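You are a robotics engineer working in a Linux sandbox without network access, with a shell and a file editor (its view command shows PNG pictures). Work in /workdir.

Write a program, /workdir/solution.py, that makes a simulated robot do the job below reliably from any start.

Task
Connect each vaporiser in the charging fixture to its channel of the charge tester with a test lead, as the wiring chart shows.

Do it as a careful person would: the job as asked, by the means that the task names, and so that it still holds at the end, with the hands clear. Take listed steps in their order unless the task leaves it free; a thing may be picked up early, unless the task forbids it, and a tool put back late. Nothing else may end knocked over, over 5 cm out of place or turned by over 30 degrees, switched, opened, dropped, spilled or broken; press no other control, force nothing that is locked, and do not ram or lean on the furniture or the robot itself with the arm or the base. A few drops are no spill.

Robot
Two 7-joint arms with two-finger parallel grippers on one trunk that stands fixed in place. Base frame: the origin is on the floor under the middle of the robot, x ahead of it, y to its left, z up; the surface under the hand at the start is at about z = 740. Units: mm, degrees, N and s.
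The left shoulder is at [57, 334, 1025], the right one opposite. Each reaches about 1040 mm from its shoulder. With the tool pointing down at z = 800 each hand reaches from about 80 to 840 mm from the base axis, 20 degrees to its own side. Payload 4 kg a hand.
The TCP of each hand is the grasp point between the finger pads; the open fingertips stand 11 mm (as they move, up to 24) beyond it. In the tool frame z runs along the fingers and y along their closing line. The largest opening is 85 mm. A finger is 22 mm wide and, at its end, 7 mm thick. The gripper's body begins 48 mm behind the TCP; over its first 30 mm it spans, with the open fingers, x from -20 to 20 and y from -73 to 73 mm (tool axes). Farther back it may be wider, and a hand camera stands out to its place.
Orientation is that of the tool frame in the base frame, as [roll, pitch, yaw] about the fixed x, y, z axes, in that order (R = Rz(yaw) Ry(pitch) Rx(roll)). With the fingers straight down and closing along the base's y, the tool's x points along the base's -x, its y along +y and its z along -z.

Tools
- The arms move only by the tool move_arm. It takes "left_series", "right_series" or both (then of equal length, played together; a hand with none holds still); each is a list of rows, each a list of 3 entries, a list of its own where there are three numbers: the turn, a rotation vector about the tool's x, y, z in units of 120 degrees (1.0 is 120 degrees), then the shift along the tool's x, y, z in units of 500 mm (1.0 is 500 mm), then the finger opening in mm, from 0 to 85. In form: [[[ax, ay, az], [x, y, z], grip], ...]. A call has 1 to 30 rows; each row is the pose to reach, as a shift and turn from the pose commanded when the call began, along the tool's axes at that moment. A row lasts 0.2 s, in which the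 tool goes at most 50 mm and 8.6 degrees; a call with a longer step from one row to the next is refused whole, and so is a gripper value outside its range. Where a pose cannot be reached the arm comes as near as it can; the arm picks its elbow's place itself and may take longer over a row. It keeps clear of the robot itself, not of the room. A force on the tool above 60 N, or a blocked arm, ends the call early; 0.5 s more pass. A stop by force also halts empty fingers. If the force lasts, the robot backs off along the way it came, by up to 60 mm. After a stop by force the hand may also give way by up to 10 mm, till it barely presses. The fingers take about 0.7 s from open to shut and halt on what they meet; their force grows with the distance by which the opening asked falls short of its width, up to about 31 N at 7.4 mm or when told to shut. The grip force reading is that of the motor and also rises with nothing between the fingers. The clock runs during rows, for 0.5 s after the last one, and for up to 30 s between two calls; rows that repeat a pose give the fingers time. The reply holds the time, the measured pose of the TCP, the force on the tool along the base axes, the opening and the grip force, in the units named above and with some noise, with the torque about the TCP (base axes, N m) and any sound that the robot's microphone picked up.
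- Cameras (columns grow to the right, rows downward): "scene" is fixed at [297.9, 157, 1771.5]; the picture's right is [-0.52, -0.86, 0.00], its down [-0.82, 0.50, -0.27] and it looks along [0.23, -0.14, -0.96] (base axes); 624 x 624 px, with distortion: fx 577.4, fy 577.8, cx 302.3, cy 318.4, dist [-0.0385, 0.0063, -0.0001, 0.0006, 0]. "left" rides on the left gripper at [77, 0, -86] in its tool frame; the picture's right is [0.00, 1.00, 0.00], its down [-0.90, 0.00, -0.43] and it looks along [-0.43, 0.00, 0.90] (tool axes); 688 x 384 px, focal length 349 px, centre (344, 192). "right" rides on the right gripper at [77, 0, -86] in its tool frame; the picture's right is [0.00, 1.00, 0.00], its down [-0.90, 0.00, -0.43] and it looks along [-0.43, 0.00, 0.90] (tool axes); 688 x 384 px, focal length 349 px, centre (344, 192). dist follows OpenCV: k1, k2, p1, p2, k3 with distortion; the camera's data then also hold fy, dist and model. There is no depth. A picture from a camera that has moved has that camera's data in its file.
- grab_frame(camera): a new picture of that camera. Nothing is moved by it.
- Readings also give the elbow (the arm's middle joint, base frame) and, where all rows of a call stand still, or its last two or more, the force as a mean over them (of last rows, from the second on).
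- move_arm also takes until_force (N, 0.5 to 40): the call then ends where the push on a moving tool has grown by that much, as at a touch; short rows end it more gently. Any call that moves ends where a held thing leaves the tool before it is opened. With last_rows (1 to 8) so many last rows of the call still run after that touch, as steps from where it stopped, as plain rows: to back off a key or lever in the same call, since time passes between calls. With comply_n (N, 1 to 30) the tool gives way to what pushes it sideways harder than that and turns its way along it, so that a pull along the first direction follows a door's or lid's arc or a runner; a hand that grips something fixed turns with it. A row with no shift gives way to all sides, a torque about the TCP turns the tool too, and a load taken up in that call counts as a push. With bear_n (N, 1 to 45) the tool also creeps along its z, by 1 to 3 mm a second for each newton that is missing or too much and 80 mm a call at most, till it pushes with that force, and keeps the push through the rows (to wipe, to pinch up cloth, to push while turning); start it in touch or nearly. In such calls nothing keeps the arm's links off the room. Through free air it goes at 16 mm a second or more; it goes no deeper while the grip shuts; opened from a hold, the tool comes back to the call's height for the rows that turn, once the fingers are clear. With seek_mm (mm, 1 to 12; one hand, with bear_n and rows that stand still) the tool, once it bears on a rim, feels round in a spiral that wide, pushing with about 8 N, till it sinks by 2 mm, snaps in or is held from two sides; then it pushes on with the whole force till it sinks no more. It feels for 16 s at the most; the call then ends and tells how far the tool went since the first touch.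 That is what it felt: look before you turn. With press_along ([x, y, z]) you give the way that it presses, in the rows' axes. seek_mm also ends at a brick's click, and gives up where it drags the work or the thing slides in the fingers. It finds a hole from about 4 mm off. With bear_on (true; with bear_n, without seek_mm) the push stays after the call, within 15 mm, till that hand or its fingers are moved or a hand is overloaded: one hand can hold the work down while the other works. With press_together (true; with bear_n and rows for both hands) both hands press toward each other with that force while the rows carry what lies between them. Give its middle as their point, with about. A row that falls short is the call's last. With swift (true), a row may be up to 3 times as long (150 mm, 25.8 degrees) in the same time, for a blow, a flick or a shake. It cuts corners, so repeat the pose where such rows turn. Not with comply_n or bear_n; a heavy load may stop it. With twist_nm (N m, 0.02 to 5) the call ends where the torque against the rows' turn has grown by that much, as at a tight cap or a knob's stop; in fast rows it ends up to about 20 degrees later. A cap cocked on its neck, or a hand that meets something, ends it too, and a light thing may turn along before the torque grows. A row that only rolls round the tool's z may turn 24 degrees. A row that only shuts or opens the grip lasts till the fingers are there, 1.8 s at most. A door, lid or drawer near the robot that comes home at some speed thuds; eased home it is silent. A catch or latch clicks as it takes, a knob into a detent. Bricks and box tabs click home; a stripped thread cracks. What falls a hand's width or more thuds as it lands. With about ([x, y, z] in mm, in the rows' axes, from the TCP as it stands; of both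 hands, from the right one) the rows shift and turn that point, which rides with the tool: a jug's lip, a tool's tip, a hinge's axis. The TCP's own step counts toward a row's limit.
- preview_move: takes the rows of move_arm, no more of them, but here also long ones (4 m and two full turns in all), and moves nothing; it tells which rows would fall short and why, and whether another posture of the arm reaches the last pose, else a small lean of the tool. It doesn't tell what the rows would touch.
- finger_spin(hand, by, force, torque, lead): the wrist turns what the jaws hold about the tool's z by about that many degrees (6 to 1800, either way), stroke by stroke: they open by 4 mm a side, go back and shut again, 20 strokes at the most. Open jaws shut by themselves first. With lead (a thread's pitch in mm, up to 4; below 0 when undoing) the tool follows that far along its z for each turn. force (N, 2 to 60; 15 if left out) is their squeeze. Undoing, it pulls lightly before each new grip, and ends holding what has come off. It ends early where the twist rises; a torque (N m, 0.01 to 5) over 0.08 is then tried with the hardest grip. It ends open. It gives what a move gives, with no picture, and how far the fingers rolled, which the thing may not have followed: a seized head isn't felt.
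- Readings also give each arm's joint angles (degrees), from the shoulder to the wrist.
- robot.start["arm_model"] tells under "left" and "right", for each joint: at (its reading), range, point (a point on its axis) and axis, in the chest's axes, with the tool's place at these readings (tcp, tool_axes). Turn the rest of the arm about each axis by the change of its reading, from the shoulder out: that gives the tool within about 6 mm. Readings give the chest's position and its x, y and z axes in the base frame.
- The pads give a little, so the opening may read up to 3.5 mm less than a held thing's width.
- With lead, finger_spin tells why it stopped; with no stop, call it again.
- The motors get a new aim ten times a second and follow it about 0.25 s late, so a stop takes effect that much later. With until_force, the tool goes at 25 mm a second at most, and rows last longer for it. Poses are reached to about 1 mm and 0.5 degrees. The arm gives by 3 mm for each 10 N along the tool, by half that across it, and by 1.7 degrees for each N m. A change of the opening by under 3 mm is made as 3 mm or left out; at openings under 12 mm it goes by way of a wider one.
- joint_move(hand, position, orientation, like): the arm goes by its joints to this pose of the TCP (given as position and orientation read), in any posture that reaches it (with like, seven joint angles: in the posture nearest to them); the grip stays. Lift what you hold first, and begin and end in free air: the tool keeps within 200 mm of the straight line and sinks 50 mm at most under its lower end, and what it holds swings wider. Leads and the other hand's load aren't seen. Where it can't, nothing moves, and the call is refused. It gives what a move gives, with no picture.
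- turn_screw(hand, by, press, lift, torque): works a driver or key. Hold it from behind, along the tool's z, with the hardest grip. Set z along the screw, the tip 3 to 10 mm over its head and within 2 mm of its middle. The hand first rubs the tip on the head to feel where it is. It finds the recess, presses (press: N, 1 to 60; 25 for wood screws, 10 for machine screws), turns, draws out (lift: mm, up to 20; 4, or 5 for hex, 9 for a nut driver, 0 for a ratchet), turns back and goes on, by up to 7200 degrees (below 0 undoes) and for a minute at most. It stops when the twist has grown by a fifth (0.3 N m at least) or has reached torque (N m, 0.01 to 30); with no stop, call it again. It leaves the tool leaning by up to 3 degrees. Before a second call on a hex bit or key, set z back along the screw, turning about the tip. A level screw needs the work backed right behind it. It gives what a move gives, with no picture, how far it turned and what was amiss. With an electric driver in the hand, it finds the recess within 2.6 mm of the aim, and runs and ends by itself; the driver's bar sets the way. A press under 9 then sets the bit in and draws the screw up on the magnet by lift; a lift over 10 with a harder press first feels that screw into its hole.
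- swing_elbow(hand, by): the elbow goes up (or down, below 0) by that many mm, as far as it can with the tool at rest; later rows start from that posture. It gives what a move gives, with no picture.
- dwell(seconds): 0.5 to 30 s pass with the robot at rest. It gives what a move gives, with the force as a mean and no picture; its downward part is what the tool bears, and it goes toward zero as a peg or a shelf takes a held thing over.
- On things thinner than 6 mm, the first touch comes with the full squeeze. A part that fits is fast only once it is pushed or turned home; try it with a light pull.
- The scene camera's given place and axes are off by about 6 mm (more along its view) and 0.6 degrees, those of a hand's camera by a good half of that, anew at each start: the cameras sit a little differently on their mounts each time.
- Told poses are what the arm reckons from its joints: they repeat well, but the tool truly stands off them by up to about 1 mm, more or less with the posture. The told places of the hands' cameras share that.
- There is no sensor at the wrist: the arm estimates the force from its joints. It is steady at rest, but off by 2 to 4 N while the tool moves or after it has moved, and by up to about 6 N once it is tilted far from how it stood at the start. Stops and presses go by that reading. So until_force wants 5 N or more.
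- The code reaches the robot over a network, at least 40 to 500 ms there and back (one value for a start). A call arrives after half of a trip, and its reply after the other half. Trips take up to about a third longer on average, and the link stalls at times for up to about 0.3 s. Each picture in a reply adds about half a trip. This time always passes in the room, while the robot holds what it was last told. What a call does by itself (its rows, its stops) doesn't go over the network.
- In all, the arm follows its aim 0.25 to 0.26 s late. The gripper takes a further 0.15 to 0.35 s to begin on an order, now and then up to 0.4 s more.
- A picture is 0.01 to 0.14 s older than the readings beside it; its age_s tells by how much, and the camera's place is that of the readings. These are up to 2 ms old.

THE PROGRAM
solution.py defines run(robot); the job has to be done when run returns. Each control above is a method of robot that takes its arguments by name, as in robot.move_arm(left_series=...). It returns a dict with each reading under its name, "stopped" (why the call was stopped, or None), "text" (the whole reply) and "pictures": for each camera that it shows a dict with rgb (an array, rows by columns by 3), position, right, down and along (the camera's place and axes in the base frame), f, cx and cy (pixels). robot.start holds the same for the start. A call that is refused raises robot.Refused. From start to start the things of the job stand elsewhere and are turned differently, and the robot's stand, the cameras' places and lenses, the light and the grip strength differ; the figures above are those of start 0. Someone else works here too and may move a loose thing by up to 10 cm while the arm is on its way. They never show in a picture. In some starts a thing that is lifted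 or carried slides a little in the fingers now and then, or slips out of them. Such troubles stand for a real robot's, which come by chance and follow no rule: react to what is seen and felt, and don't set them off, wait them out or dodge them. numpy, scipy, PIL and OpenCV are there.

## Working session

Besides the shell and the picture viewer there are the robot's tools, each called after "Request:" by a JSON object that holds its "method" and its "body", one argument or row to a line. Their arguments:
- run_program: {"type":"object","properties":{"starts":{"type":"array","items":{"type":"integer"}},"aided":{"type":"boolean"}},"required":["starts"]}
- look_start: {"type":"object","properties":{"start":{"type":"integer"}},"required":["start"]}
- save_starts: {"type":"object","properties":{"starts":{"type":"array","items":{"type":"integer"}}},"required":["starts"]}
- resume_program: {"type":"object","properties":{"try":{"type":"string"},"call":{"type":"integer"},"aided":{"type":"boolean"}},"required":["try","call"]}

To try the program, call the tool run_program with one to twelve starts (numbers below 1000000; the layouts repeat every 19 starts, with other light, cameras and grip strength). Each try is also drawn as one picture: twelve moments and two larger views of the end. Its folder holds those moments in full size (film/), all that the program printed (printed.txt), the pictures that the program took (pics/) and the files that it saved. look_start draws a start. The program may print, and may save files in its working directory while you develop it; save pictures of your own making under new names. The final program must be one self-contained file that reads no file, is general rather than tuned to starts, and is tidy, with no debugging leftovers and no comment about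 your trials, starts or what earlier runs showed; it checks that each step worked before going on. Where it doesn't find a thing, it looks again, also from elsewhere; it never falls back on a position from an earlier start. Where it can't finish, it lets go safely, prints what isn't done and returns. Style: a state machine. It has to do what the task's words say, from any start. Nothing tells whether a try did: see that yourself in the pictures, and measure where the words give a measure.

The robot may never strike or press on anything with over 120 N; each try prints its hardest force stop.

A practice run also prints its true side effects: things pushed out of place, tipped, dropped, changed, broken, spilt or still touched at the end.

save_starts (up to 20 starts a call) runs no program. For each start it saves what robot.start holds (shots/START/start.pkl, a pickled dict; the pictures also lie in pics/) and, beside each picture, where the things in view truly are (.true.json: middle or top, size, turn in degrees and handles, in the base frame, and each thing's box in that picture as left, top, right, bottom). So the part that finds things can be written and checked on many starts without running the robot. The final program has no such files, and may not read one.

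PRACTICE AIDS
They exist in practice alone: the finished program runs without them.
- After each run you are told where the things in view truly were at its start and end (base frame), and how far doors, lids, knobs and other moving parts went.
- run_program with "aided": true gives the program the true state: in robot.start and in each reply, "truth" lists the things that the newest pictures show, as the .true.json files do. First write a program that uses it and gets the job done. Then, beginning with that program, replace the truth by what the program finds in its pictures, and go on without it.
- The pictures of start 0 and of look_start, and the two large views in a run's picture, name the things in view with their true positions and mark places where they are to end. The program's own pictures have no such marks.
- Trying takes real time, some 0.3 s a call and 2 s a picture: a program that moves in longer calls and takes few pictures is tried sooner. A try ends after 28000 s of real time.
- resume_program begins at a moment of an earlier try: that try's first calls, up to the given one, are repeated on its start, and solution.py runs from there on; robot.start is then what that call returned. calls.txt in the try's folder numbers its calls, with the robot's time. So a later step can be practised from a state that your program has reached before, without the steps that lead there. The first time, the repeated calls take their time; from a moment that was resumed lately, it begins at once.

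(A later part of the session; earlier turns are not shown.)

View /workdir/v/a.png

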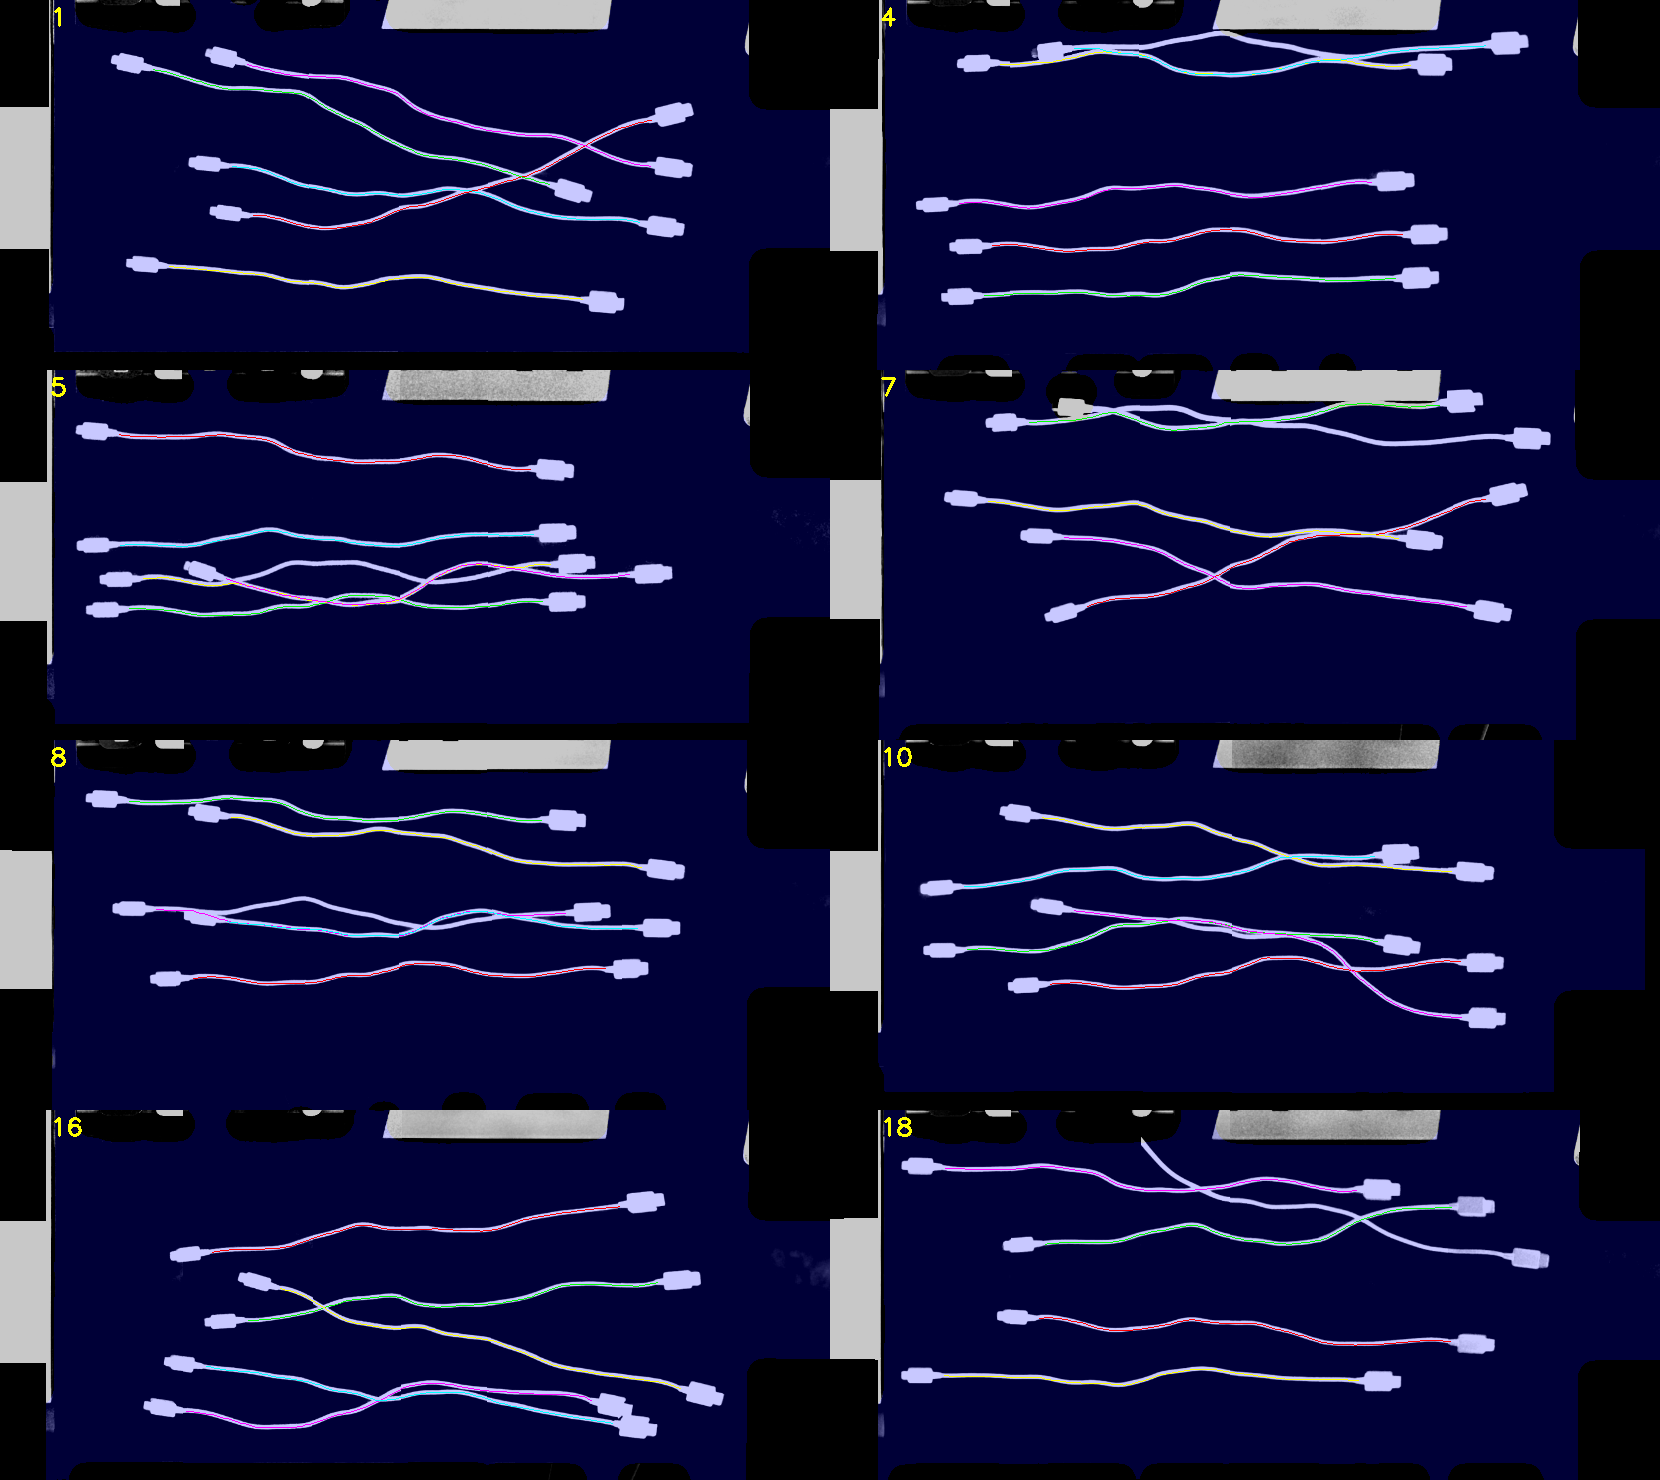

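```bash
cd /workdir; ls; ls src dev runs; cat src/a_rig.py src/b_calib.py
```

```text
dev
pics
py
runs
shots
solution.py
src
start0
v
dev:
base.py
collect.py
core.py
data.py
geo.py
mont.py
mounts.pkl
rec.py

runs:
003_start0
004_start0
005_start0
006_start0
007_start14
008_start0
009_start18
009_start7
010_start0
010_start1
010_start2
010_start3
010_start4
010_start5
010_start6
010_start8
010_start9
011_start10
011_start11
011_start12
011_start13
011_start14
011_start15
011_start16
011_start17

src:
a_rig.py
b_calib.py
c_bench.py
d_leads.py
import math
from dataclasses import dataclass, field

import cv2
import numpy as np
from scipy import ndimage, optimize, sparse
from scipy.sparse import csgraph
from scipy.spatial.transform import Rotation

HANDS = ("left", "right")
SIDE = {"left": 1.0, "right": -1.0}
UP = np.array([0.0, 0.0, 1.0])

# Hand camera as drawn: its place in the tool frame, and its right, down and along axes.
CAMERA_PLACE = np.array([77.0, 0.0, -86.4])
CAMERA_AXES = np.array([[0.0, 1.0, 0.0], [-0.90256, 0.0, -0.43056], [-0.43056, 0.0, 0.90256]])
CAMERA_LEAN = 25.5


# ---------------------------------------------------------------- geometry

def unit(heading):
    """Level unit vector for a heading in degrees."""
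    return np.array([math.cos(math.radians(heading)), math.sin(math.radians(heading)), 0.0])


def wrap(angle):
    return (angle + 180.0) % 360.0 - 180.0


@dataclass
class Pose:
    """A tool pose. At zero angles the fingers point down and the camera looks ahead along +x;
    yaw turns that view, tilt swings the fingers toward it and roll swings them to its left."""
    place: np.ndarray
    yaw: float = 0.0
    tilt: float = 0.0
    roll: float = 0.0

    def __post_init__(self):
        self.place = np.array(self.place, float)

    @property
    def matrix(self):
        turn = Rotation.from_euler("ZXY", [self.yaw, self.roll, -self.tilt], degrees=True)
        return turn.as_matrix() @ np.diag([-1.0, 1.0, -1.0])

    def to_base(self, point):
        return self.place + np.asarray(point) @ self.matrix.T

    def to_tool(self, point):
        return (np.asarray(point) - self.place) @ self.matrix

    def shifted(self, by):
        return Pose(self.place + by, self.yaw, self.tilt, self.roll)

    def toward(self, other, share):
        mine, its = (np.r_[p.place, p.yaw, p.tilt, p.roll] for p in (self, other))
        mix = mine + share * (its - mine)
        return Pose(mix[:3], *mix[3:])


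def wrist_yaw(hand, heading):
    """The heading as an angle within the turning range of that wrist."""
    middle = 115.0 * SIDE[hand]
    return middle + wrap(heading - middle)


class View:
    """A picture with the place and axes of the camera that took it."""

    def __init__(self, rgb, place, axes, focal, centre, tool=None, opening=None):
        self.rgb, self.place, self.axes, self.focal, self.centre = rgb, place, axes, focal, centre
        self.tool, self.opening = tool, opening

    def project(self, points):
        local = (np.asarray(points, float) - self.place) @ self.axes.T
        return self.centre + self.focal * local[..., :2] / np.maximum(local[..., 2:], 1e-3)

    def rays(self, pixels):
        flat = (np.asarray(pixels, float) - self.centre) / self.focal
        return np.concatenate([flat, np.ones_like(flat[..., :1])], -1) @ self.axes

    def meet(self, pixels, normal, offset):
        """Where the pixels' rays meet the plane normal . x = offset."""
        rays = self.rays(pixels)
        return self.place + rays * ((offset - self.place @ normal) / (rays @ normal))[..., None]

    def sample(self, image, points):
        """Values of an image of this view at points in space; NaN outside the picture."""
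        pixels = self.project(points).astype(np.float32)
        return cv2.remap(image.astype(np.float32), pixels[..., 0], pixels[..., 1], cv2.INTER_LINEAR,
                         borderMode=cv2.BORDER_CONSTANT, borderValue=(np.nan,) * 4)


# ---------------------------------------------------------------- the robot

class Rig:
    """Moves, grips and looks in terms of base-frame poses."""

    def __init__(self, robot):
        self.robot = robot
        self.reading = robot.start
        self.opening = {hand: 85.0 for hand in HANDS}
        self.mount = {hand: (CAMERA_PLACE, CAMERA_AXES) for hand in HANDS}

    def pose(self, hand):
        matrix = Rotation.from_euler("xyz", self.reading[hand + "_orientation"], degrees=True).as_matrix()
        turn = Rotation.from_matrix(matrix @ np.diag([-1.0, 1.0, -1.0]))
        yaw, roll, lean = turn.as_euler("ZXY", degrees=True)
        return Pose(self.reading[hand + "_position"], wrist_yaw(hand, yaw), -lean, roll)

    def force(self, hand):
        return np.array(self.reading[hand + "_wrist_force"], float)

    def width(self, hand):
        return self.reading[hand + "_gripper_width"]

    def heard(self, sound):
        return sound in str(self.reading.get("heard") or "")

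    def settle(self):
        self.reading = self.robot.dwell(seconds=0.5)

    def move(self, paths, step=45.0, hold=0, **options):
        """Takes each named hand through its pose or list of poses. True if nothing stopped it."""
        paths = {hand: path if isinstance(path, list) else [path] for hand, path in paths.items()}
        trail = {hand: [self.pose(hand)] for hand in paths}
        for leg in range(max(map(len, paths.values()))):
            ends = {hand: (trail[hand][-1], path[min(leg, len(path) - 1)]) for hand, path in paths.items()}
            rows = max(self._rows_between(a, b, step) for a, b in ends.values())
            for hand, (a, b) in ends.items():
                trail[hand] += [a.toward(b, k / rows) for k in range(1, rows + 1)]
        trail = {hand: poses[1:] + poses[-1:] * hold for hand, poses in trail.items()}
        while all(trail.values()):
            series = {hand: self._rows(hand, poses) for hand, poses in trail.items()}
            count = min(map(len, series.values()))
            series = {hand + "_series": rows[:count] for hand, rows in series.items()}
            self.reading = self.robot.move_arm(**series, **options)
            if self.reading["stopped"]:
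                return False
            trail = {hand: poses[count:] for hand, poses in trail.items()}
        return True

    @staticmethod
    def _rows_between(a, b, step):
        turn = abs(a.yaw - b.yaw) ** 2 + (abs(a.tilt - b.tilt) + abs(a.roll - b.roll)) ** 2
        return max(1, math.ceil(np.linalg.norm(a.place - b.place) / step), math.ceil(math.sqrt(turn) / 7.0))

    def _rows(self, hand, poses):
        """Rows for as many of the poses as one call can hold."""
        now, rows = self.pose(hand), []
        for pose in poses[:30]:
            turn = Rotation.from_matrix(now.matrix.T @ pose.matrix).as_rotvec(degrees=True) / 120.0
            shift = now.to_tool(pose.place) / 500.0
            if max(np.linalg.norm(turn), np.linalg.norm(shift)) > 1.0:
                break
            rows.append([turn.tolist(), shift.tolist(), float(self.opening[hand])])
        return rows

    def grip(self, openings):
        """Sets finger openings with the arms at rest."""
        self.opening.update(openings)
        series = {hand + "_series": [[[0, 0, 0], [0, 0, 0], float(width)]] for hand, width in openings.items()}
        self.reading = self.robot.move_arm(**series)

    def look(self, hand):
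        picture = self.robot.grab_frame(camera=hand)["pictures"][hand]
        pose, (place, axes) = self.pose(hand), self.mount[hand]
        centre = np.array([picture["cx"], picture["cy"]], float) - 0.5
        return View(np.asarray(picture["rgb"]), pose.to_base(place), axes @ pose.matrix.T, picture["f"], centre,
                    pose, self.width(hand))


def camera_pose(place, yaw, lean):
    """The tool pose that puts the hand camera at a place, looking `lean` degrees up from straight down."""
    pose = Pose(place, yaw, lean - CAMERA_LEAN)
    return pose.shifted(-pose.matrix @ CAMERA_PLACE)


# ---------------------------------------------------------------- fitting outlines

def edge_points(start, end, count):
    """Points spread along a straight edge, and its direction at each."""
    start, end = np.array(start, float), np.array(end, float)
    points = start + np.linspace(0.0, 1.0, count)[:, None] * (end - start)
    return points, np.tile((end - start) / np.linalg.norm(end - start), (count, 1))


def edge_normals(view, points, directions, inside):
    """Pixels of edge points, and the unit normals there that lead away from the points `inside`."""
    pixels = view.project(points)
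    tangent = view.project(points + 0.1 * directions) - pixels
    normals = tangent[:, ::-1] * [1.0, -1.0] / np.linalg.norm(tangent, axis=1, keepdims=True)
    outward = np.sign(np.sum(normals * (pixels - view.project(inside)), axis=1, keepdims=True))
    return pixels, normals * outward


def values_at(image, pixels):
    return ndimage.map_coordinates(image, [pixels[..., 1], pixels[..., 0]], order=1, mode="nearest")


def steepest_rise(image, pixels, normals, reach):
    """For each pixel, the place along its normal where the image rises fastest, and that slope."""
    steps = np.arange(-reach - 1.5, reach + 1.51, 0.25)
    profile = values_at(image, pixels[:, None] + steps[None, :, None] * normals[:, None])
    slope = 4.0 * ndimage.gaussian_filter1d(profile, 2.5, axis=1, order=1, mode="nearest")[:, 5:-5]
    rows, peak = np.arange(len(pixels)), slope[:, 1:-1].argmax(axis=1) + 1
    before, top, after = (slope[rows, peak + k] for k in (-1, 0, 1))
    nudge = np.clip(0.5 * (before - after) / np.minimum(before - 2.0 * top + after, -1e-9), -1.0, 1.0)
    return pixels + (steps[5:-5][peak] + 0.25 * nudge)[:, None] * normals, top


# ---------------------------------------------------------------- camera mounts

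def fingertip(opening):
    """How far the fingertips stand beyond the TCP at an opening."""
    return 11.0 - 44.17 + math.sqrt(57.49 ** 2 - (opening / 2.0 - 5.7) ** 2)


def pad_outline(opening):
    """Edges of both finger pads that stand against the background: points, directions, inner points."""
    tip, parts = fingertip(opening), []
    for side in (-1.0, 1.0):
        face = side * (0.493 * opening + 0.1)
        for start, end, count in (((-9.5, face, tip - 31), (-9.5, face, tip - 4), 14),
                                  ((-5.5, face, tip), (7, face, tip), 10),
                                  ((10, face + side, tip), (10, face + 5.5 * side, tip), 8)):
            parts.append(edge_points(start, end, count) + (np.tile([0.0, face + 3 * side, tip - 10], (count, 1)),))
    return [np.concatenate(column) for column in zip(*parts)]


def fit_mount(shots):
    """Camera place and axes in the tool frame from (view, opening) shots of the fingers over the mat.
    Returns None where the outline doesn't fit."""
    def camera(change, view):
        axes = Rotation.from_rotvec(change[3:6], degrees=True).as_matrix() @ CAMERA_AXES
        return View(None, CAMERA_PLACE + change[:3], axes, view.focal, view.centre)

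    def misses(change):
        gaps = [np.sum((camera(change, view).project(pad_outline(opening + change[6 + k])[0]) - found) * normals, 1)
                for k, ((view, opening), (found, normals)) in enumerate(zip(shots, edges))]
        return np.concatenate(gaps + [change[:3] / 3.0, change[3:6] / 0.25, change[6:] / 0.3])

    images = [3.0 * view.rgb[..., 1] - 2.0 * view.rgb[..., 0] for view, _ in shots]
    change = np.zeros(6 + len(shots))
    shifts = np.mgrid[-9:10, -9:10, -9:10].reshape(3, -1).T.astype(float)
    contrast = 0.0
    for (view, opening), image in zip(shots, images):
        points, directions, inside = pad_outline(opening)
        normals = edge_normals(camera(change, view), points, directions, inside)[1]
        pixels = camera(change, view).project(points - shifts[:, None])
        rise = values_at(image, pixels + 2.5 * normals) - values_at(image, pixels - 2.5 * normals)
        contrast = contrast + np.minimum(rise, 120.0).sum(axis=1)
    change[:3] = shifts[contrast.argmax()]
    for reach in (5.0, 3.0, 2.0):
        edges = []
        for (view, opening), image in zip(shots, images):
            pixels, normals = edge_normals(camera(change, view), *pad_outline(opening))
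            edges.append((steepest_rise(image, pixels, normals, reach)[0], normals))
        change = optimize.least_squares(misses, change, loss="soft_l1", f_scale=0.7).x
    if np.mean(np.abs(misses(change)) < 0.8) < 0.7:
        return None
    fitted = camera(change, shots[0][0])
    return fitted.place, fitted.axes
```

```bash
cd /workdir; cat src/c_bench.py src/d_leads.py
```

```text
# ---------------------------------------------------------------- fixture, tester and chart

@dataclass(frozen=True)
class Kind:
    """A kind of plug with its row of sockets, and the hand that works it."""
    name: str
    hand: str
    length: float        # of the plug's body
    width: float
    height: float
    nose: float          # length of the metal nose
    nose_width: float
    pitch: float         # between sockets
    socket: tuple        # width and height of a socket's rim
    housing: tuple       # half length and height of what holds the sockets
    setback: float       # the fingers take the body this far behind its middle


SMALL = Kind("small", "left", 24.0, 13.0, 8.0, 7.0, 8.5, 48.0, (11.3, 5.3), (132.0, 53.0), 2.0)
LARGE = Kind("large", "right", 26.0, 17.0, 9.0, 9.0, 12.0, 42.0, (14.5, 6.8), (117.0, 82.0), 4.0)
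KINDS = (SMALL, LARGE)
BENCH_HEIGHT = 740.0
SOCKET_HEIGHT = 40.0
LINE = 64
HUES = {"red": 0.0, "yellow": 48.0, "green": 130.0, "blue": 222.0}


@dataclass
class Row:
    """Five sockets side by side, counted from the left; plugs go in along the heading."""
    kind: Kind
    middle: np.ndarray
    heading: float

    def socket(self, index):
        return self.middle + np.multiply.outer(2.0 - np.asarray(index), self.kind.pitch * unit(self.heading + 90.0))

    def patch(self, index, across, up):
        """Points on the face around a socket, as the rows and columns of an upright picture."""
        return self.socket(index) + across[None, :, None] * unit(self.heading - 90.0) + up[:, None, None] * UP

    @property
    def mat(self):
        return self.middle[2] - SOCKET_HEIGHT


def colour_masks(rgb):
    hue, saturation, value = cv2.split(cv2.cvtColor(cv2.blur(rgb, (3, 3)).astype(np.float32) / 255.0, cv2.COLOR_RGB2HSV))
    return {name: (np.abs(wrap(hue - wanted)) < 13.0) & (saturation > 0.48) & (value > 0.2)
            for name, wanted in HUES.items()}


def blobs(mask, least):
    """Pixel lists (column, row) of the connected parts of a mask that have at least so many pixels."""
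    count, labels, stats, _ = cv2.connectedComponentsWithStats(mask.astype(np.uint8))
    return [np.argwhere(labels == k)[:, ::-1].astype(float) for k in range(1, count) if stats[k, 4] >= least]


def one_of_each(found):
    """Every way to take one of the largest few blobs of each colour."""
    choices = [[]]
    for parts in found:
        choices = [taken + [part] for taken in choices for part in sorted(parts, key=len)[-4:]]
    return choices


def find_fixture(view):
    """Rough middle of the row of vaporiser sockets, from the coloured vaporisers lying side by side."""
    level = BENCH_HEIGHT + SOCKET_HEIGHT
    found = [[view.meet(part, UP, level) for part in blobs(mask, 150)] for mask in colour_masks(view.rgb).values()]
    for parts in sorted(one_of_each(found), key=lambda parts: -sum(map(len, parts))):
        fronts = np.array([np.median(part[part[:, 0] < np.percentile(part[:, 0], 30)], axis=0) for part in parts])
        gaps = np.diff(np.sort(fronts[:, 1]))
        slots = np.clip(np.round(gaps / SMALL.pitch), 1, 2)
        miss = max(np.abs(gaps - slots * SMALL.pitch).max(), np.ptp(fronts[:, 0]) / 2.0)
        if slots.sum() <= 4 and miss < 14.0:
            return fronts.mean(axis=0)
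    return None


def socket_likeness(view, kind, near):
    """How much darker a socket-sized spot is than each of its four sides, for every pixel."""
    corners = view.project([near, near + [0.0, kind.socket[0], 0.0], near + [0.0, 0.0, kind.socket[1]]])
    wide, high = (np.linalg.norm(corner - corners[0]) for corner in corners[1:])
    size = (2 * int(0.3 * wide) + 1, 2 * int(0.25 * high) + 1)
    spot = cv2.blur(view.rgb.max(axis=2).astype(np.float32), size) + 8.0
    shifts = ((0, 1.1 * wide), (0, -1.1 * wide), (1.15 * high, 0), (-1.15 * high, 0))
    sides = np.min([ndimage.shift(spot, shift, order=1, mode="nearest") for shift in shifts], axis=0)
    return np.clip(1.0 - spot / sides, 0.0, 0.6)


def socket_pixel(view, row, index):
    """Middle of a socket in the picture, looked for near where the row has it."""
    across, up = np.arange(-13.0, 13.1, 0.25), np.arange(7.0, -7.1, -0.25)
    points = row.patch(index, across, up)
    patch = view.sample(view.rgb, points)
    if np.isnan(patch).any():
        return None
    odd = np.linalg.norm(patch - np.median(patch.reshape(-1, 3), axis=0), axis=2)
    odd = np.clip(odd / (np.percentile(odd, 92) + 1e-6) - 0.25, 0.0, 0.4)
    wide, high = (2 * int(2.0 * side) + 1 for side in row.kind.socket)
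    fit = cv2.GaussianBlur(cv2.blur(odd, (wide, high), borderType=cv2.BORDER_CONSTANT), (0, 0), 2.0)
    weight = np.maximum(fit - 0.93 * fit.max(), 0.0)
    return view.project((points * weight[..., None]).sum(axis=(0, 1)) / weight.sum())


def find_row(view, kind, near):
    """The row of five sockets that a view shows near a place, or None."""
    likeness = socket_likeness(view, kind, near)
    middles = near + np.mgrid[-45:45:1.5, -90:90:2.0, -12:12.1:2.0].reshape(3, -1).T
    best, row = 0.0, None
    for heading in (0.0, -2.0, 2.0, -4.0, 4.0):
        offsets = Row(kind, np.zeros(3), heading).socket(np.arange(5))
        score = np.sqrt(values_at(likeness, view.project(middles[:, None] + offsets))).mean(axis=1)
        if score.max() > best:
            best, row = score.max(), Row(kind, middles[score.argmax()], heading)
    if best < 0.4:
        return None
    for _ in range(2):
        pixels = [socket_pixel(view, row, index) for index in range(5)]
        if any(pixel is None for pixel in pixels):
            return None
        fit = optimize.least_squares(
            lambda p: (view.project(Row(kind, p[:3], p[3]).socket(np.arange(5))) - pixels).ravel(),
            np.r_[row.middle, row.heading], loss="soft_l1", f_scale=0.3)
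        row = Row(kind, fit.x[:3], fit.x[3])
    return row if np.abs(fit.fun).max() < 1.5 else None


def vaporiser_colours(view, row):
    """Colour names of the vaporisers from the left, or None unless all five are there."""
    masks, names = colour_masks(view.rgb), []
    for index in range(5):
        points = row.patch(index, np.arange(-14.0, 14.1), np.arange(-8.0, 8.1))
        shares = {name: np.nanmean(view.sample(mask, points)) for name, mask in masks.items()}
        name = max(shares, key=shares.get)
        names.append(name if shares[name] > 0.35 else "white")
    return names if len(set(names)) == 5 else None


def glyph(ink):
    """The figure in a patch of ink, cut out and scaled to a standard size."""
    solid = ink > 0.45 * ink.max()
    rows, columns = np.flatnonzero(solid.any(axis=1)), np.flatnonzero(solid.any(axis=0))
    figure = cv2.resize(ink[rows[0]:rows[-1] + 1, columns[0]:columns[-1] + 1], (14, 20), interpolation=cv2.INTER_AREA)
    figure = cv2.GaussianBlur(figure, (0, 0), 0.9).ravel()
    return (figure - figure.mean()) / (np.linalg.norm(figure - figure.mean()) + 1e-9)


def channel_figures(view, row):
    """The figure printed over each socket of the tester, or None."""
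    figures = []
    for index in range(5):
        patch = view.sample(view.rgb.mean(axis=2), row.patch(index, np.arange(-13.0, 13.1, 0.4), np.arange(35.5, 8.0, -0.4)))
        if np.isnan(patch).any():
            return None
        figures.append(glyph(np.clip(1.0 - patch / np.percentile(patch, 75, axis=1, keepdims=True), 0.0, 1.0)))
    return np.array(figures)


def find_swatches(view):
    """The chart's four coloured swatches, which stand in one column: name -> pixels."""
    masks = colour_masks(view.rgb)
    found = [[part for part in blobs(mask, 120) if len(part) > 0.8 * cv2.contourArea(cv2.convexHull(part.astype(np.float32)))]
             for mask in masks.values()]
    best, best_miss = None, 0.3
    for parts in one_of_each(found):
        middles = np.array(sorted((part.mean(axis=0) for part in parts), key=lambda pixel: pixel[1]))
        sizes = np.sqrt([len(part) for part in parts])
        steps = np.diff(middles, axis=0)
        if steps[:, 1].min() > 0.4 * sizes.mean() and steps[:, 1].sum() < 6.0 * sizes.mean():
            miss = max(np.ptp(steps[:, 0] / steps[:, 1]), 0.5 * np.ptp(sizes) / sizes.mean())
            if miss < best_miss:
                best, best_miss = dict(zip(masks, parts)), miss
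    return best


def flat_chart(view, swatches):
    """Ink of the chart seen square on, its lines LINE pixels apart, and the pixel of each swatch in it."""
    names = sorted(swatches, key=lambda name: -swatches[name][:, 1].mean())
    middles = np.array([swatches[name].mean(axis=0) for name in names])
    gaps = np.linalg.norm(np.diff(middles, axis=0), axis=1)
    lines = np.r_[2, 2 + np.cumsum(np.round(gaps / gaps.min()))]
    # Lines of print are level, so their direction in the picture fixes which way the card faces.
    rays = view.rays(middles)
    pixels = np.concatenate([swatches[name] - middle for name, middle in zip(names, middles)])
    column = (middles[-1] - middles[0]) / (middles[-1, 1] - middles[0, 1])
    upright = np.c_[pixels[:, 0] - pixels[:, 1] * column[0], pixels[:, 1]]
    slope = np.polyfit(upright[:, 0], upright[:, 1], 1)[0]
    along = view.rays(middles.mean(axis=0) + [1.0 + slope * column[0], slope])
    right = np.cross(np.cross(view.rays(middles.mean(axis=0)), along), UP)
    right *= -np.sign(right @ view.axes[0]) / np.linalg.norm(right)
    # The swatches are evenly spaced on a line, which gives their depths up to a common scale.
    system = np.zeros((12, 10))
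    for k, (ray, line) in enumerate(zip(rays, lines)):
        system[3 * k:3 * k + 3, :6] = np.c_[np.eye(3), line * np.eye(3)]
        system[3 * k:3 * k + 3, 6 + k] = -ray
    solution = np.linalg.svd(system)[2][-1]
    top, down = np.split(solution[:6] * np.sign(solution[6]) / np.linalg.norm(solution[3:6]), 2)
    down_steps, right_steps = np.mgrid[0:8 * LINE, -1.5 * LINE:12.5 * LINE] / LINE
    points = view.place + top + down_steps[..., None] * down + right_steps[..., None] * right
    grey = np.nan_to_num(view.sample(view.rgb.mean(axis=2), points))
    paper = cv2.morphologyEx(grey, cv2.MORPH_CLOSE, np.ones((LINE // 2, LINE // 2), np.uint8))
    return 1.0 - (grey + 1.0) / (paper + 1.0), {name: (1.5 * LINE, line * LINE) for name, line in zip(names, lines)}


def last_figure(ink, start, dash):
    """The figure that ends the chart line running from `start` through a dash, or None."""
    slope = (dash[:, 1].mean() - start[1]) / (dash[:, 0].mean() - start[0])
    rows, columns = np.mgrid[-26:27, dash[:, 0].max() + 6:ink.shape[1]]
    strip = values_at(ink, np.stack([columns, rows + start[1] + slope * (columns - start[0])], axis=-1))
    inked = np.flatnonzero(strip.max(axis=0) > 0.5 * strip[:, :120].max())
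    ends = np.flatnonzero(np.diff(inked, append=10000) > 22)
    inked = inked[:ends[0] + 1]
    spaces = np.flatnonzero(np.diff(inked) > 5)
    if not len(spaces):
        return None
    first, last = inked[spaces[-1] + 1], inked[-1]
    return glyph(strip[:, first - 2:last + 3]) if 6 <= last - first <= 32 else None


def read_chart(view, figures):
    """Colour name -> index of the tester socket that bears the same figure, or None."""
    swatches = find_swatches(view)
    if swatches is None:
        return None
    ink, starts = flat_chart(view, swatches)
    strokes = blobs(ink > 0.4 * np.percentile(ink[100:400, 170:700], 98), 100)
    dashes = [part for part in strokes if np.ptp(part[:, 0]) > 55 and np.ptp(part[:, 1]) < 16
              and 330 < part[:, 0].mean() < 530]
    spare = {round(dash[:, 1].mean() / LINE) * LINE for dash in dashes} - {start[1] for start in starts.values()}
    if len(dashes) != 5 or len(spare) != 1:
        return None
    starts["white"] = (starts["red"][0], spare.pop())
    read = [last_figure(ink, start, min(dashes, key=lambda dash: abs(dash[:, 1].mean() - start[1])))
            for start in starts.values()]
    if any(figure is None for figure in read):
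        return None
    likeness = np.array(read) @ figures.T
    channels = likeness.argmax(axis=1)
    if len(set(channels)) < 5 or likeness.max(axis=1).min() < 0.6:
        return None
    return dict(zip(starts, channels.tolist()))


# ---------------------------------------------------------------- leads on the mat

RELIEF = 9.0            # length of the sleeve behind a plug's body
CABLE = 3.5
CABLE_LENGTH = 424.0    # from sleeve to sleeve


@dataclass
class Plug:
    """A plug lying flat; its place is the middle of its body and its heading that of its nose."""
    kind: Kind
    place: np.ndarray
    heading: float
    score: float = 0.0

    def point(self, ahead, left=0.0):
        return self.place + np.multiply.outer(ahead, unit(self.heading)) + np.multiply.outer(left, unit(self.heading + 90.0))

    @property
    def tail(self):
        return self.point(-self.kind.length / 2.0 - RELIEF)


def unhidden(view):
    """Pixels that the hand's own fingers leave free."""
    tip, half = fingertip(view.opening), view.opening / 2.0
    corners = view.project(view.tool.to_base([[-11, -half, tip], [-11, half, tip], [11, 0, tip]]))
    rows, columns = np.indices(view.rgb.shape[:2])
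    return (rows < corners[2, 1] - 4) | ((columns > corners[0, 0] + 1) & (columns < corners[1, 0] - 1))


def whiteness(view):
    """0 on the green mat and 1 on a lead or any other pale thing."""
    red, green, _ = cv2.split(cv2.GaussianBlur(view.rgb.astype(np.float32), (0, 0), 0.6) + 6.0)
    tint = np.log(green / red)
    middle = (slice(20, 240), slice(190, 500))
    mat_tint, mat_green = np.percentile(tint[middle], 65), np.median(green[middle])
    return np.clip((mat_tint - tint - 0.07) / 0.2, 0.0, 1.0) * np.clip((green / mat_green - 0.3) / 0.2, 0.0, 1.0)


def plug_probes(kind, slant):
    """Points (ahead, left, up, from the body's middle) that must look white (+) or not (-), with weights.
    `slant` is the direction from the camera, in the same axes, per unit of depth."""
    half_length, half_width = kind.length / 2.0, kind.width / 2.0
    swell = 0.36 * kind.height * np.abs(slant)
    long, wide, tip = half_length + swell[0], half_width + swell[1], half_length + kind.nose + abs(slant[0])
    groups = []

    def add(weight, aheads, lefts):
        points = np.array([(a, side * left, 0.0) for a in aheads for left in lefts for side in (-1.0, 1.0)])
        groups.append(np.c_[points, np.full(len(points), weight / len(points))])

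    body = np.linspace(2.0 - half_length, half_length - 2.0, 7)
    add(0.15, body, [0.5 * half_width])
    add(0.3, body, [wide - 1.0])
    add(-0.3, body, [wide + 1.0])
    add(0.12, [1.0 - long], [4.2, half_width - 1.5])
    add(-0.2, [-long - 1.0, -long - 4.0], [4.6, half_width - 1.0])
    add(0.12, -half_length - np.array([3.0, 7.0, 11.0, 14.0]), [0.5])
    add(0.2, [tip - 1.0, tip - 3.5], [1.0, kind.nose_width / 2.0 - 1.5])
    add(-0.16, [tip + 1.0], [1.0, kind.nose_width / 2.0 - 1.5])
    add(-0.08, [tip + 4.0], [0.5])
    return np.concatenate(groups)


def fit_plug(view, white, kind, near, headings, reach):
    """The plug of this kind that best fits a whiteness image around a place; a perfect fit scores 1."""
    def best_of(plug, turns, shifts):
        best = Plug(kind, plug.place, plug.heading, -9.0)
        for heading in plug.heading + turns:
            axes = np.array([unit(heading), unit(heading + 90.0), UP])
            ray = axes @ (plug.place - view.place)
            probes = plug_probes(kind, ray[:2] / -ray[2])
            places = plug.place + np.array([(a, b, 0.0) for a in shifts for b in shifts]) @ axes
            seen = values_at(white, view.project(places[:, None] + probes[:, :3] @ axes))
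            scores = 1.0 - np.abs(seen - (probes[:, 3] > 0)) @ np.abs(probes[:, 3])
            if scores.max() > best.score:
                best = Plug(kind, places[scores.argmax()], heading, scores.max())
        return best

    plug = best_of(Plug(kind, near, 0.0), np.asarray(headings, float), np.arange(-reach, reach + 0.1, 1.0))
    plug = best_of(plug, np.arange(-6.0, 6.1, 2.0), np.arange(-1.5, 1.6, 0.5))
    return best_of(plug, np.arange(-1.5, 1.6, 0.5), np.arange(-0.6, 0.61, 0.2))


class MatMap:
    """Top view of the mat at one millimetre a cell, pieced together from views that look straight down."""

    def __init__(self, views, low, high, level):
        self.low, self.level = np.array(low, float), level
        cells = np.moveaxis(np.mgrid[low[0]:high[0], low[1]:high[1]], 0, -1)
        points = np.dstack([cells, np.full(cells.shape[:2], level + 2.5)])
        self.views, self.whites = views, [whiteness(view) for view in views]
        layers, faults = [], []
        for view, white in zip(views, self.whites):
            red = cv2.GaussianBlur(view.rgb[..., 0].astype(np.float32), (0, 0), 0.6)
            shine = red / (cv2.medianBlur(view.rgb[..., 0].copy(), 31) + 5.0)
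            green = view.rgb[..., 1] / np.median(view.rgb[20:240, 190:500, 1])
            layer = view.sample(np.dstack([white, shine, green, unhidden(view)]), points)
            layers.append(np.nan_to_num(layer))
            faults.append(np.where(layer[..., 3] > 0.99, np.abs(view.project(points)[..., 1] - 135.0), np.inf))
        self.source = np.argmin(faults, axis=0)
        self.seen = np.isfinite(np.min(faults, axis=0))
        layer = np.take_along_axis(np.array(layers), self.source[None, ..., None], axis=0)[0] * self.seen[..., None]
        self.white, self.shine = layer[..., 0], layer[..., 1]
        self.bare = self.seen & (self.white < 0.3) & (layer[..., 2] > 0.45)
        self.mat = self._mat()

    def _mat(self):
        """The cells of the mat itself, with whatever thin things lie on it."""
        disc = cv2.getStructuringElement(cv2.MORPH_ELLIPSE, (35, 35))
        bare = cv2.morphologyEx(self.bare.astype(np.uint8), cv2.MORPH_OPEN, np.ones((3, 3), np.uint8))
        return cv2.morphologyEx(np.pad(bare, 20), cv2.MORPH_CLOSE, disc)[20:-20, 20:-20] > 0

    def at(self, layer, points):
        cells = np.asarray(points)[..., :2] - self.low
        return ndimage.map_coordinates(layer.astype(np.float32, copy=False), [cells[..., 0], cells[..., 1]], order=1)

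    def plugs(self):
        """The plugs that lie flat on the mat, best fits first."""
        depth = cv2.distanceTransform(((self.white > 0.5) & self.seen).astype(np.uint8), cv2.DIST_L2, 5)
        depth = cv2.GaussianBlur(depth, (0, 0), 2.0) * self.mat
        peaks = np.argwhere((depth == ndimage.maximum_filter(depth, 9)) & (depth > 4.2) & (depth < 16.0))
        fits = []
        for cell in sorted(map(tuple, peaks), key=lambda cell: -depth[cell])[:40]:
            view, white = self.views[self.source[cell]], self.whites[self.source[cell]]
            near = self.low + cell
            if all(np.linalg.norm(plug.place[:2] - near) > 10.0 or plug.score < 0.75 for plug in fits):
                fits += [fit_plug(view, white, kind, np.r_[near, self.level + kind.height / 2.0], range(0, 360, 10), 6.0)
                         for kind in KINDS]
        plugs = []
        for plug in sorted(fits, key=lambda plug: -plug.score):
            if plug.score > 0.55 and all(np.linalg.norm(plug.place - other.place) > 12.0 for other in plugs):
                plugs.append(plug)
        return plugs

    def trace(self, plug, ends):
        """Follows every smooth white line from a plug for the length of a cable.
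        Returns, for each of the plugs `ends`, the cost of the best way there and its points."""
        stride, turns = 3.0, np.array([0.0, 3.5, -3.5, 8.0, -8.0, 14.0, -14.0, 22.0, -22.0])
        ridge = cv2.GaussianBlur(self.white * np.clip((self.shine - 1.05) / 0.45, 0.3, 1.0), (0, 0), 0.8)
        ridge = np.minimum(ridge / 0.8, 1.0)
        places, headings, costs = plug.tail[None, :2], np.array([plug.heading + 180.0]), np.zeros(1)
        history, results = [], [(np.inf, None)] * len(ends)
        for count in range(1, int((CABLE_LENGTH + 25.0) / stride)):
            parents = np.repeat(np.arange(len(costs)), len(turns))
            turn = np.tile(turns, len(costs))
            headings = headings[parents] + turn
            places = places[parents] + stride * np.c_[np.cos(np.radians(headings)), np.sin(np.radians(headings))]
            costs = costs[parents] + 1.0 - self.at(ridge, places) + (turn / 18.0) ** 2
            order = np.argsort(costs)[:6000]
            keys = np.round(np.c_[places[order] / 1.2, headings[order] / 6.0]) @ [1e6, 1e3, 1.0]
            keep = order[np.sort(np.unique(keys, return_index=True)[1])[:1200]]
            places, headings, costs = places[keep], headings[keep], costs[keep]
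            history.append((places, parents[keep]))
            if count * stride > CABLE_LENGTH - 60.0:
                for k, end in enumerate(ends):
                    gaps = end.tail[:2] - places
                    length = count * stride + gaps @ unit(end.heading)[:2]
                    total = (costs + (np.linalg.norm(gaps, axis=1) / 2.5) ** 2 + (wrap(headings - end.heading) / 20.0) ** 2
                             + 12.0 * np.log1p(((length - CABLE_LENGTH) / 12.0) ** 2))
                    if total.min() < results[k][0]:
                        results[k] = (total.min(), self._way_back(history, total.argmin()))
        return results

    @staticmethod
    def _way_back(history, index):
        points = []
        for places, parents in reversed(history):
            points.append(places[index])
            index = parents[index]
        return np.array(points[::-1])
```

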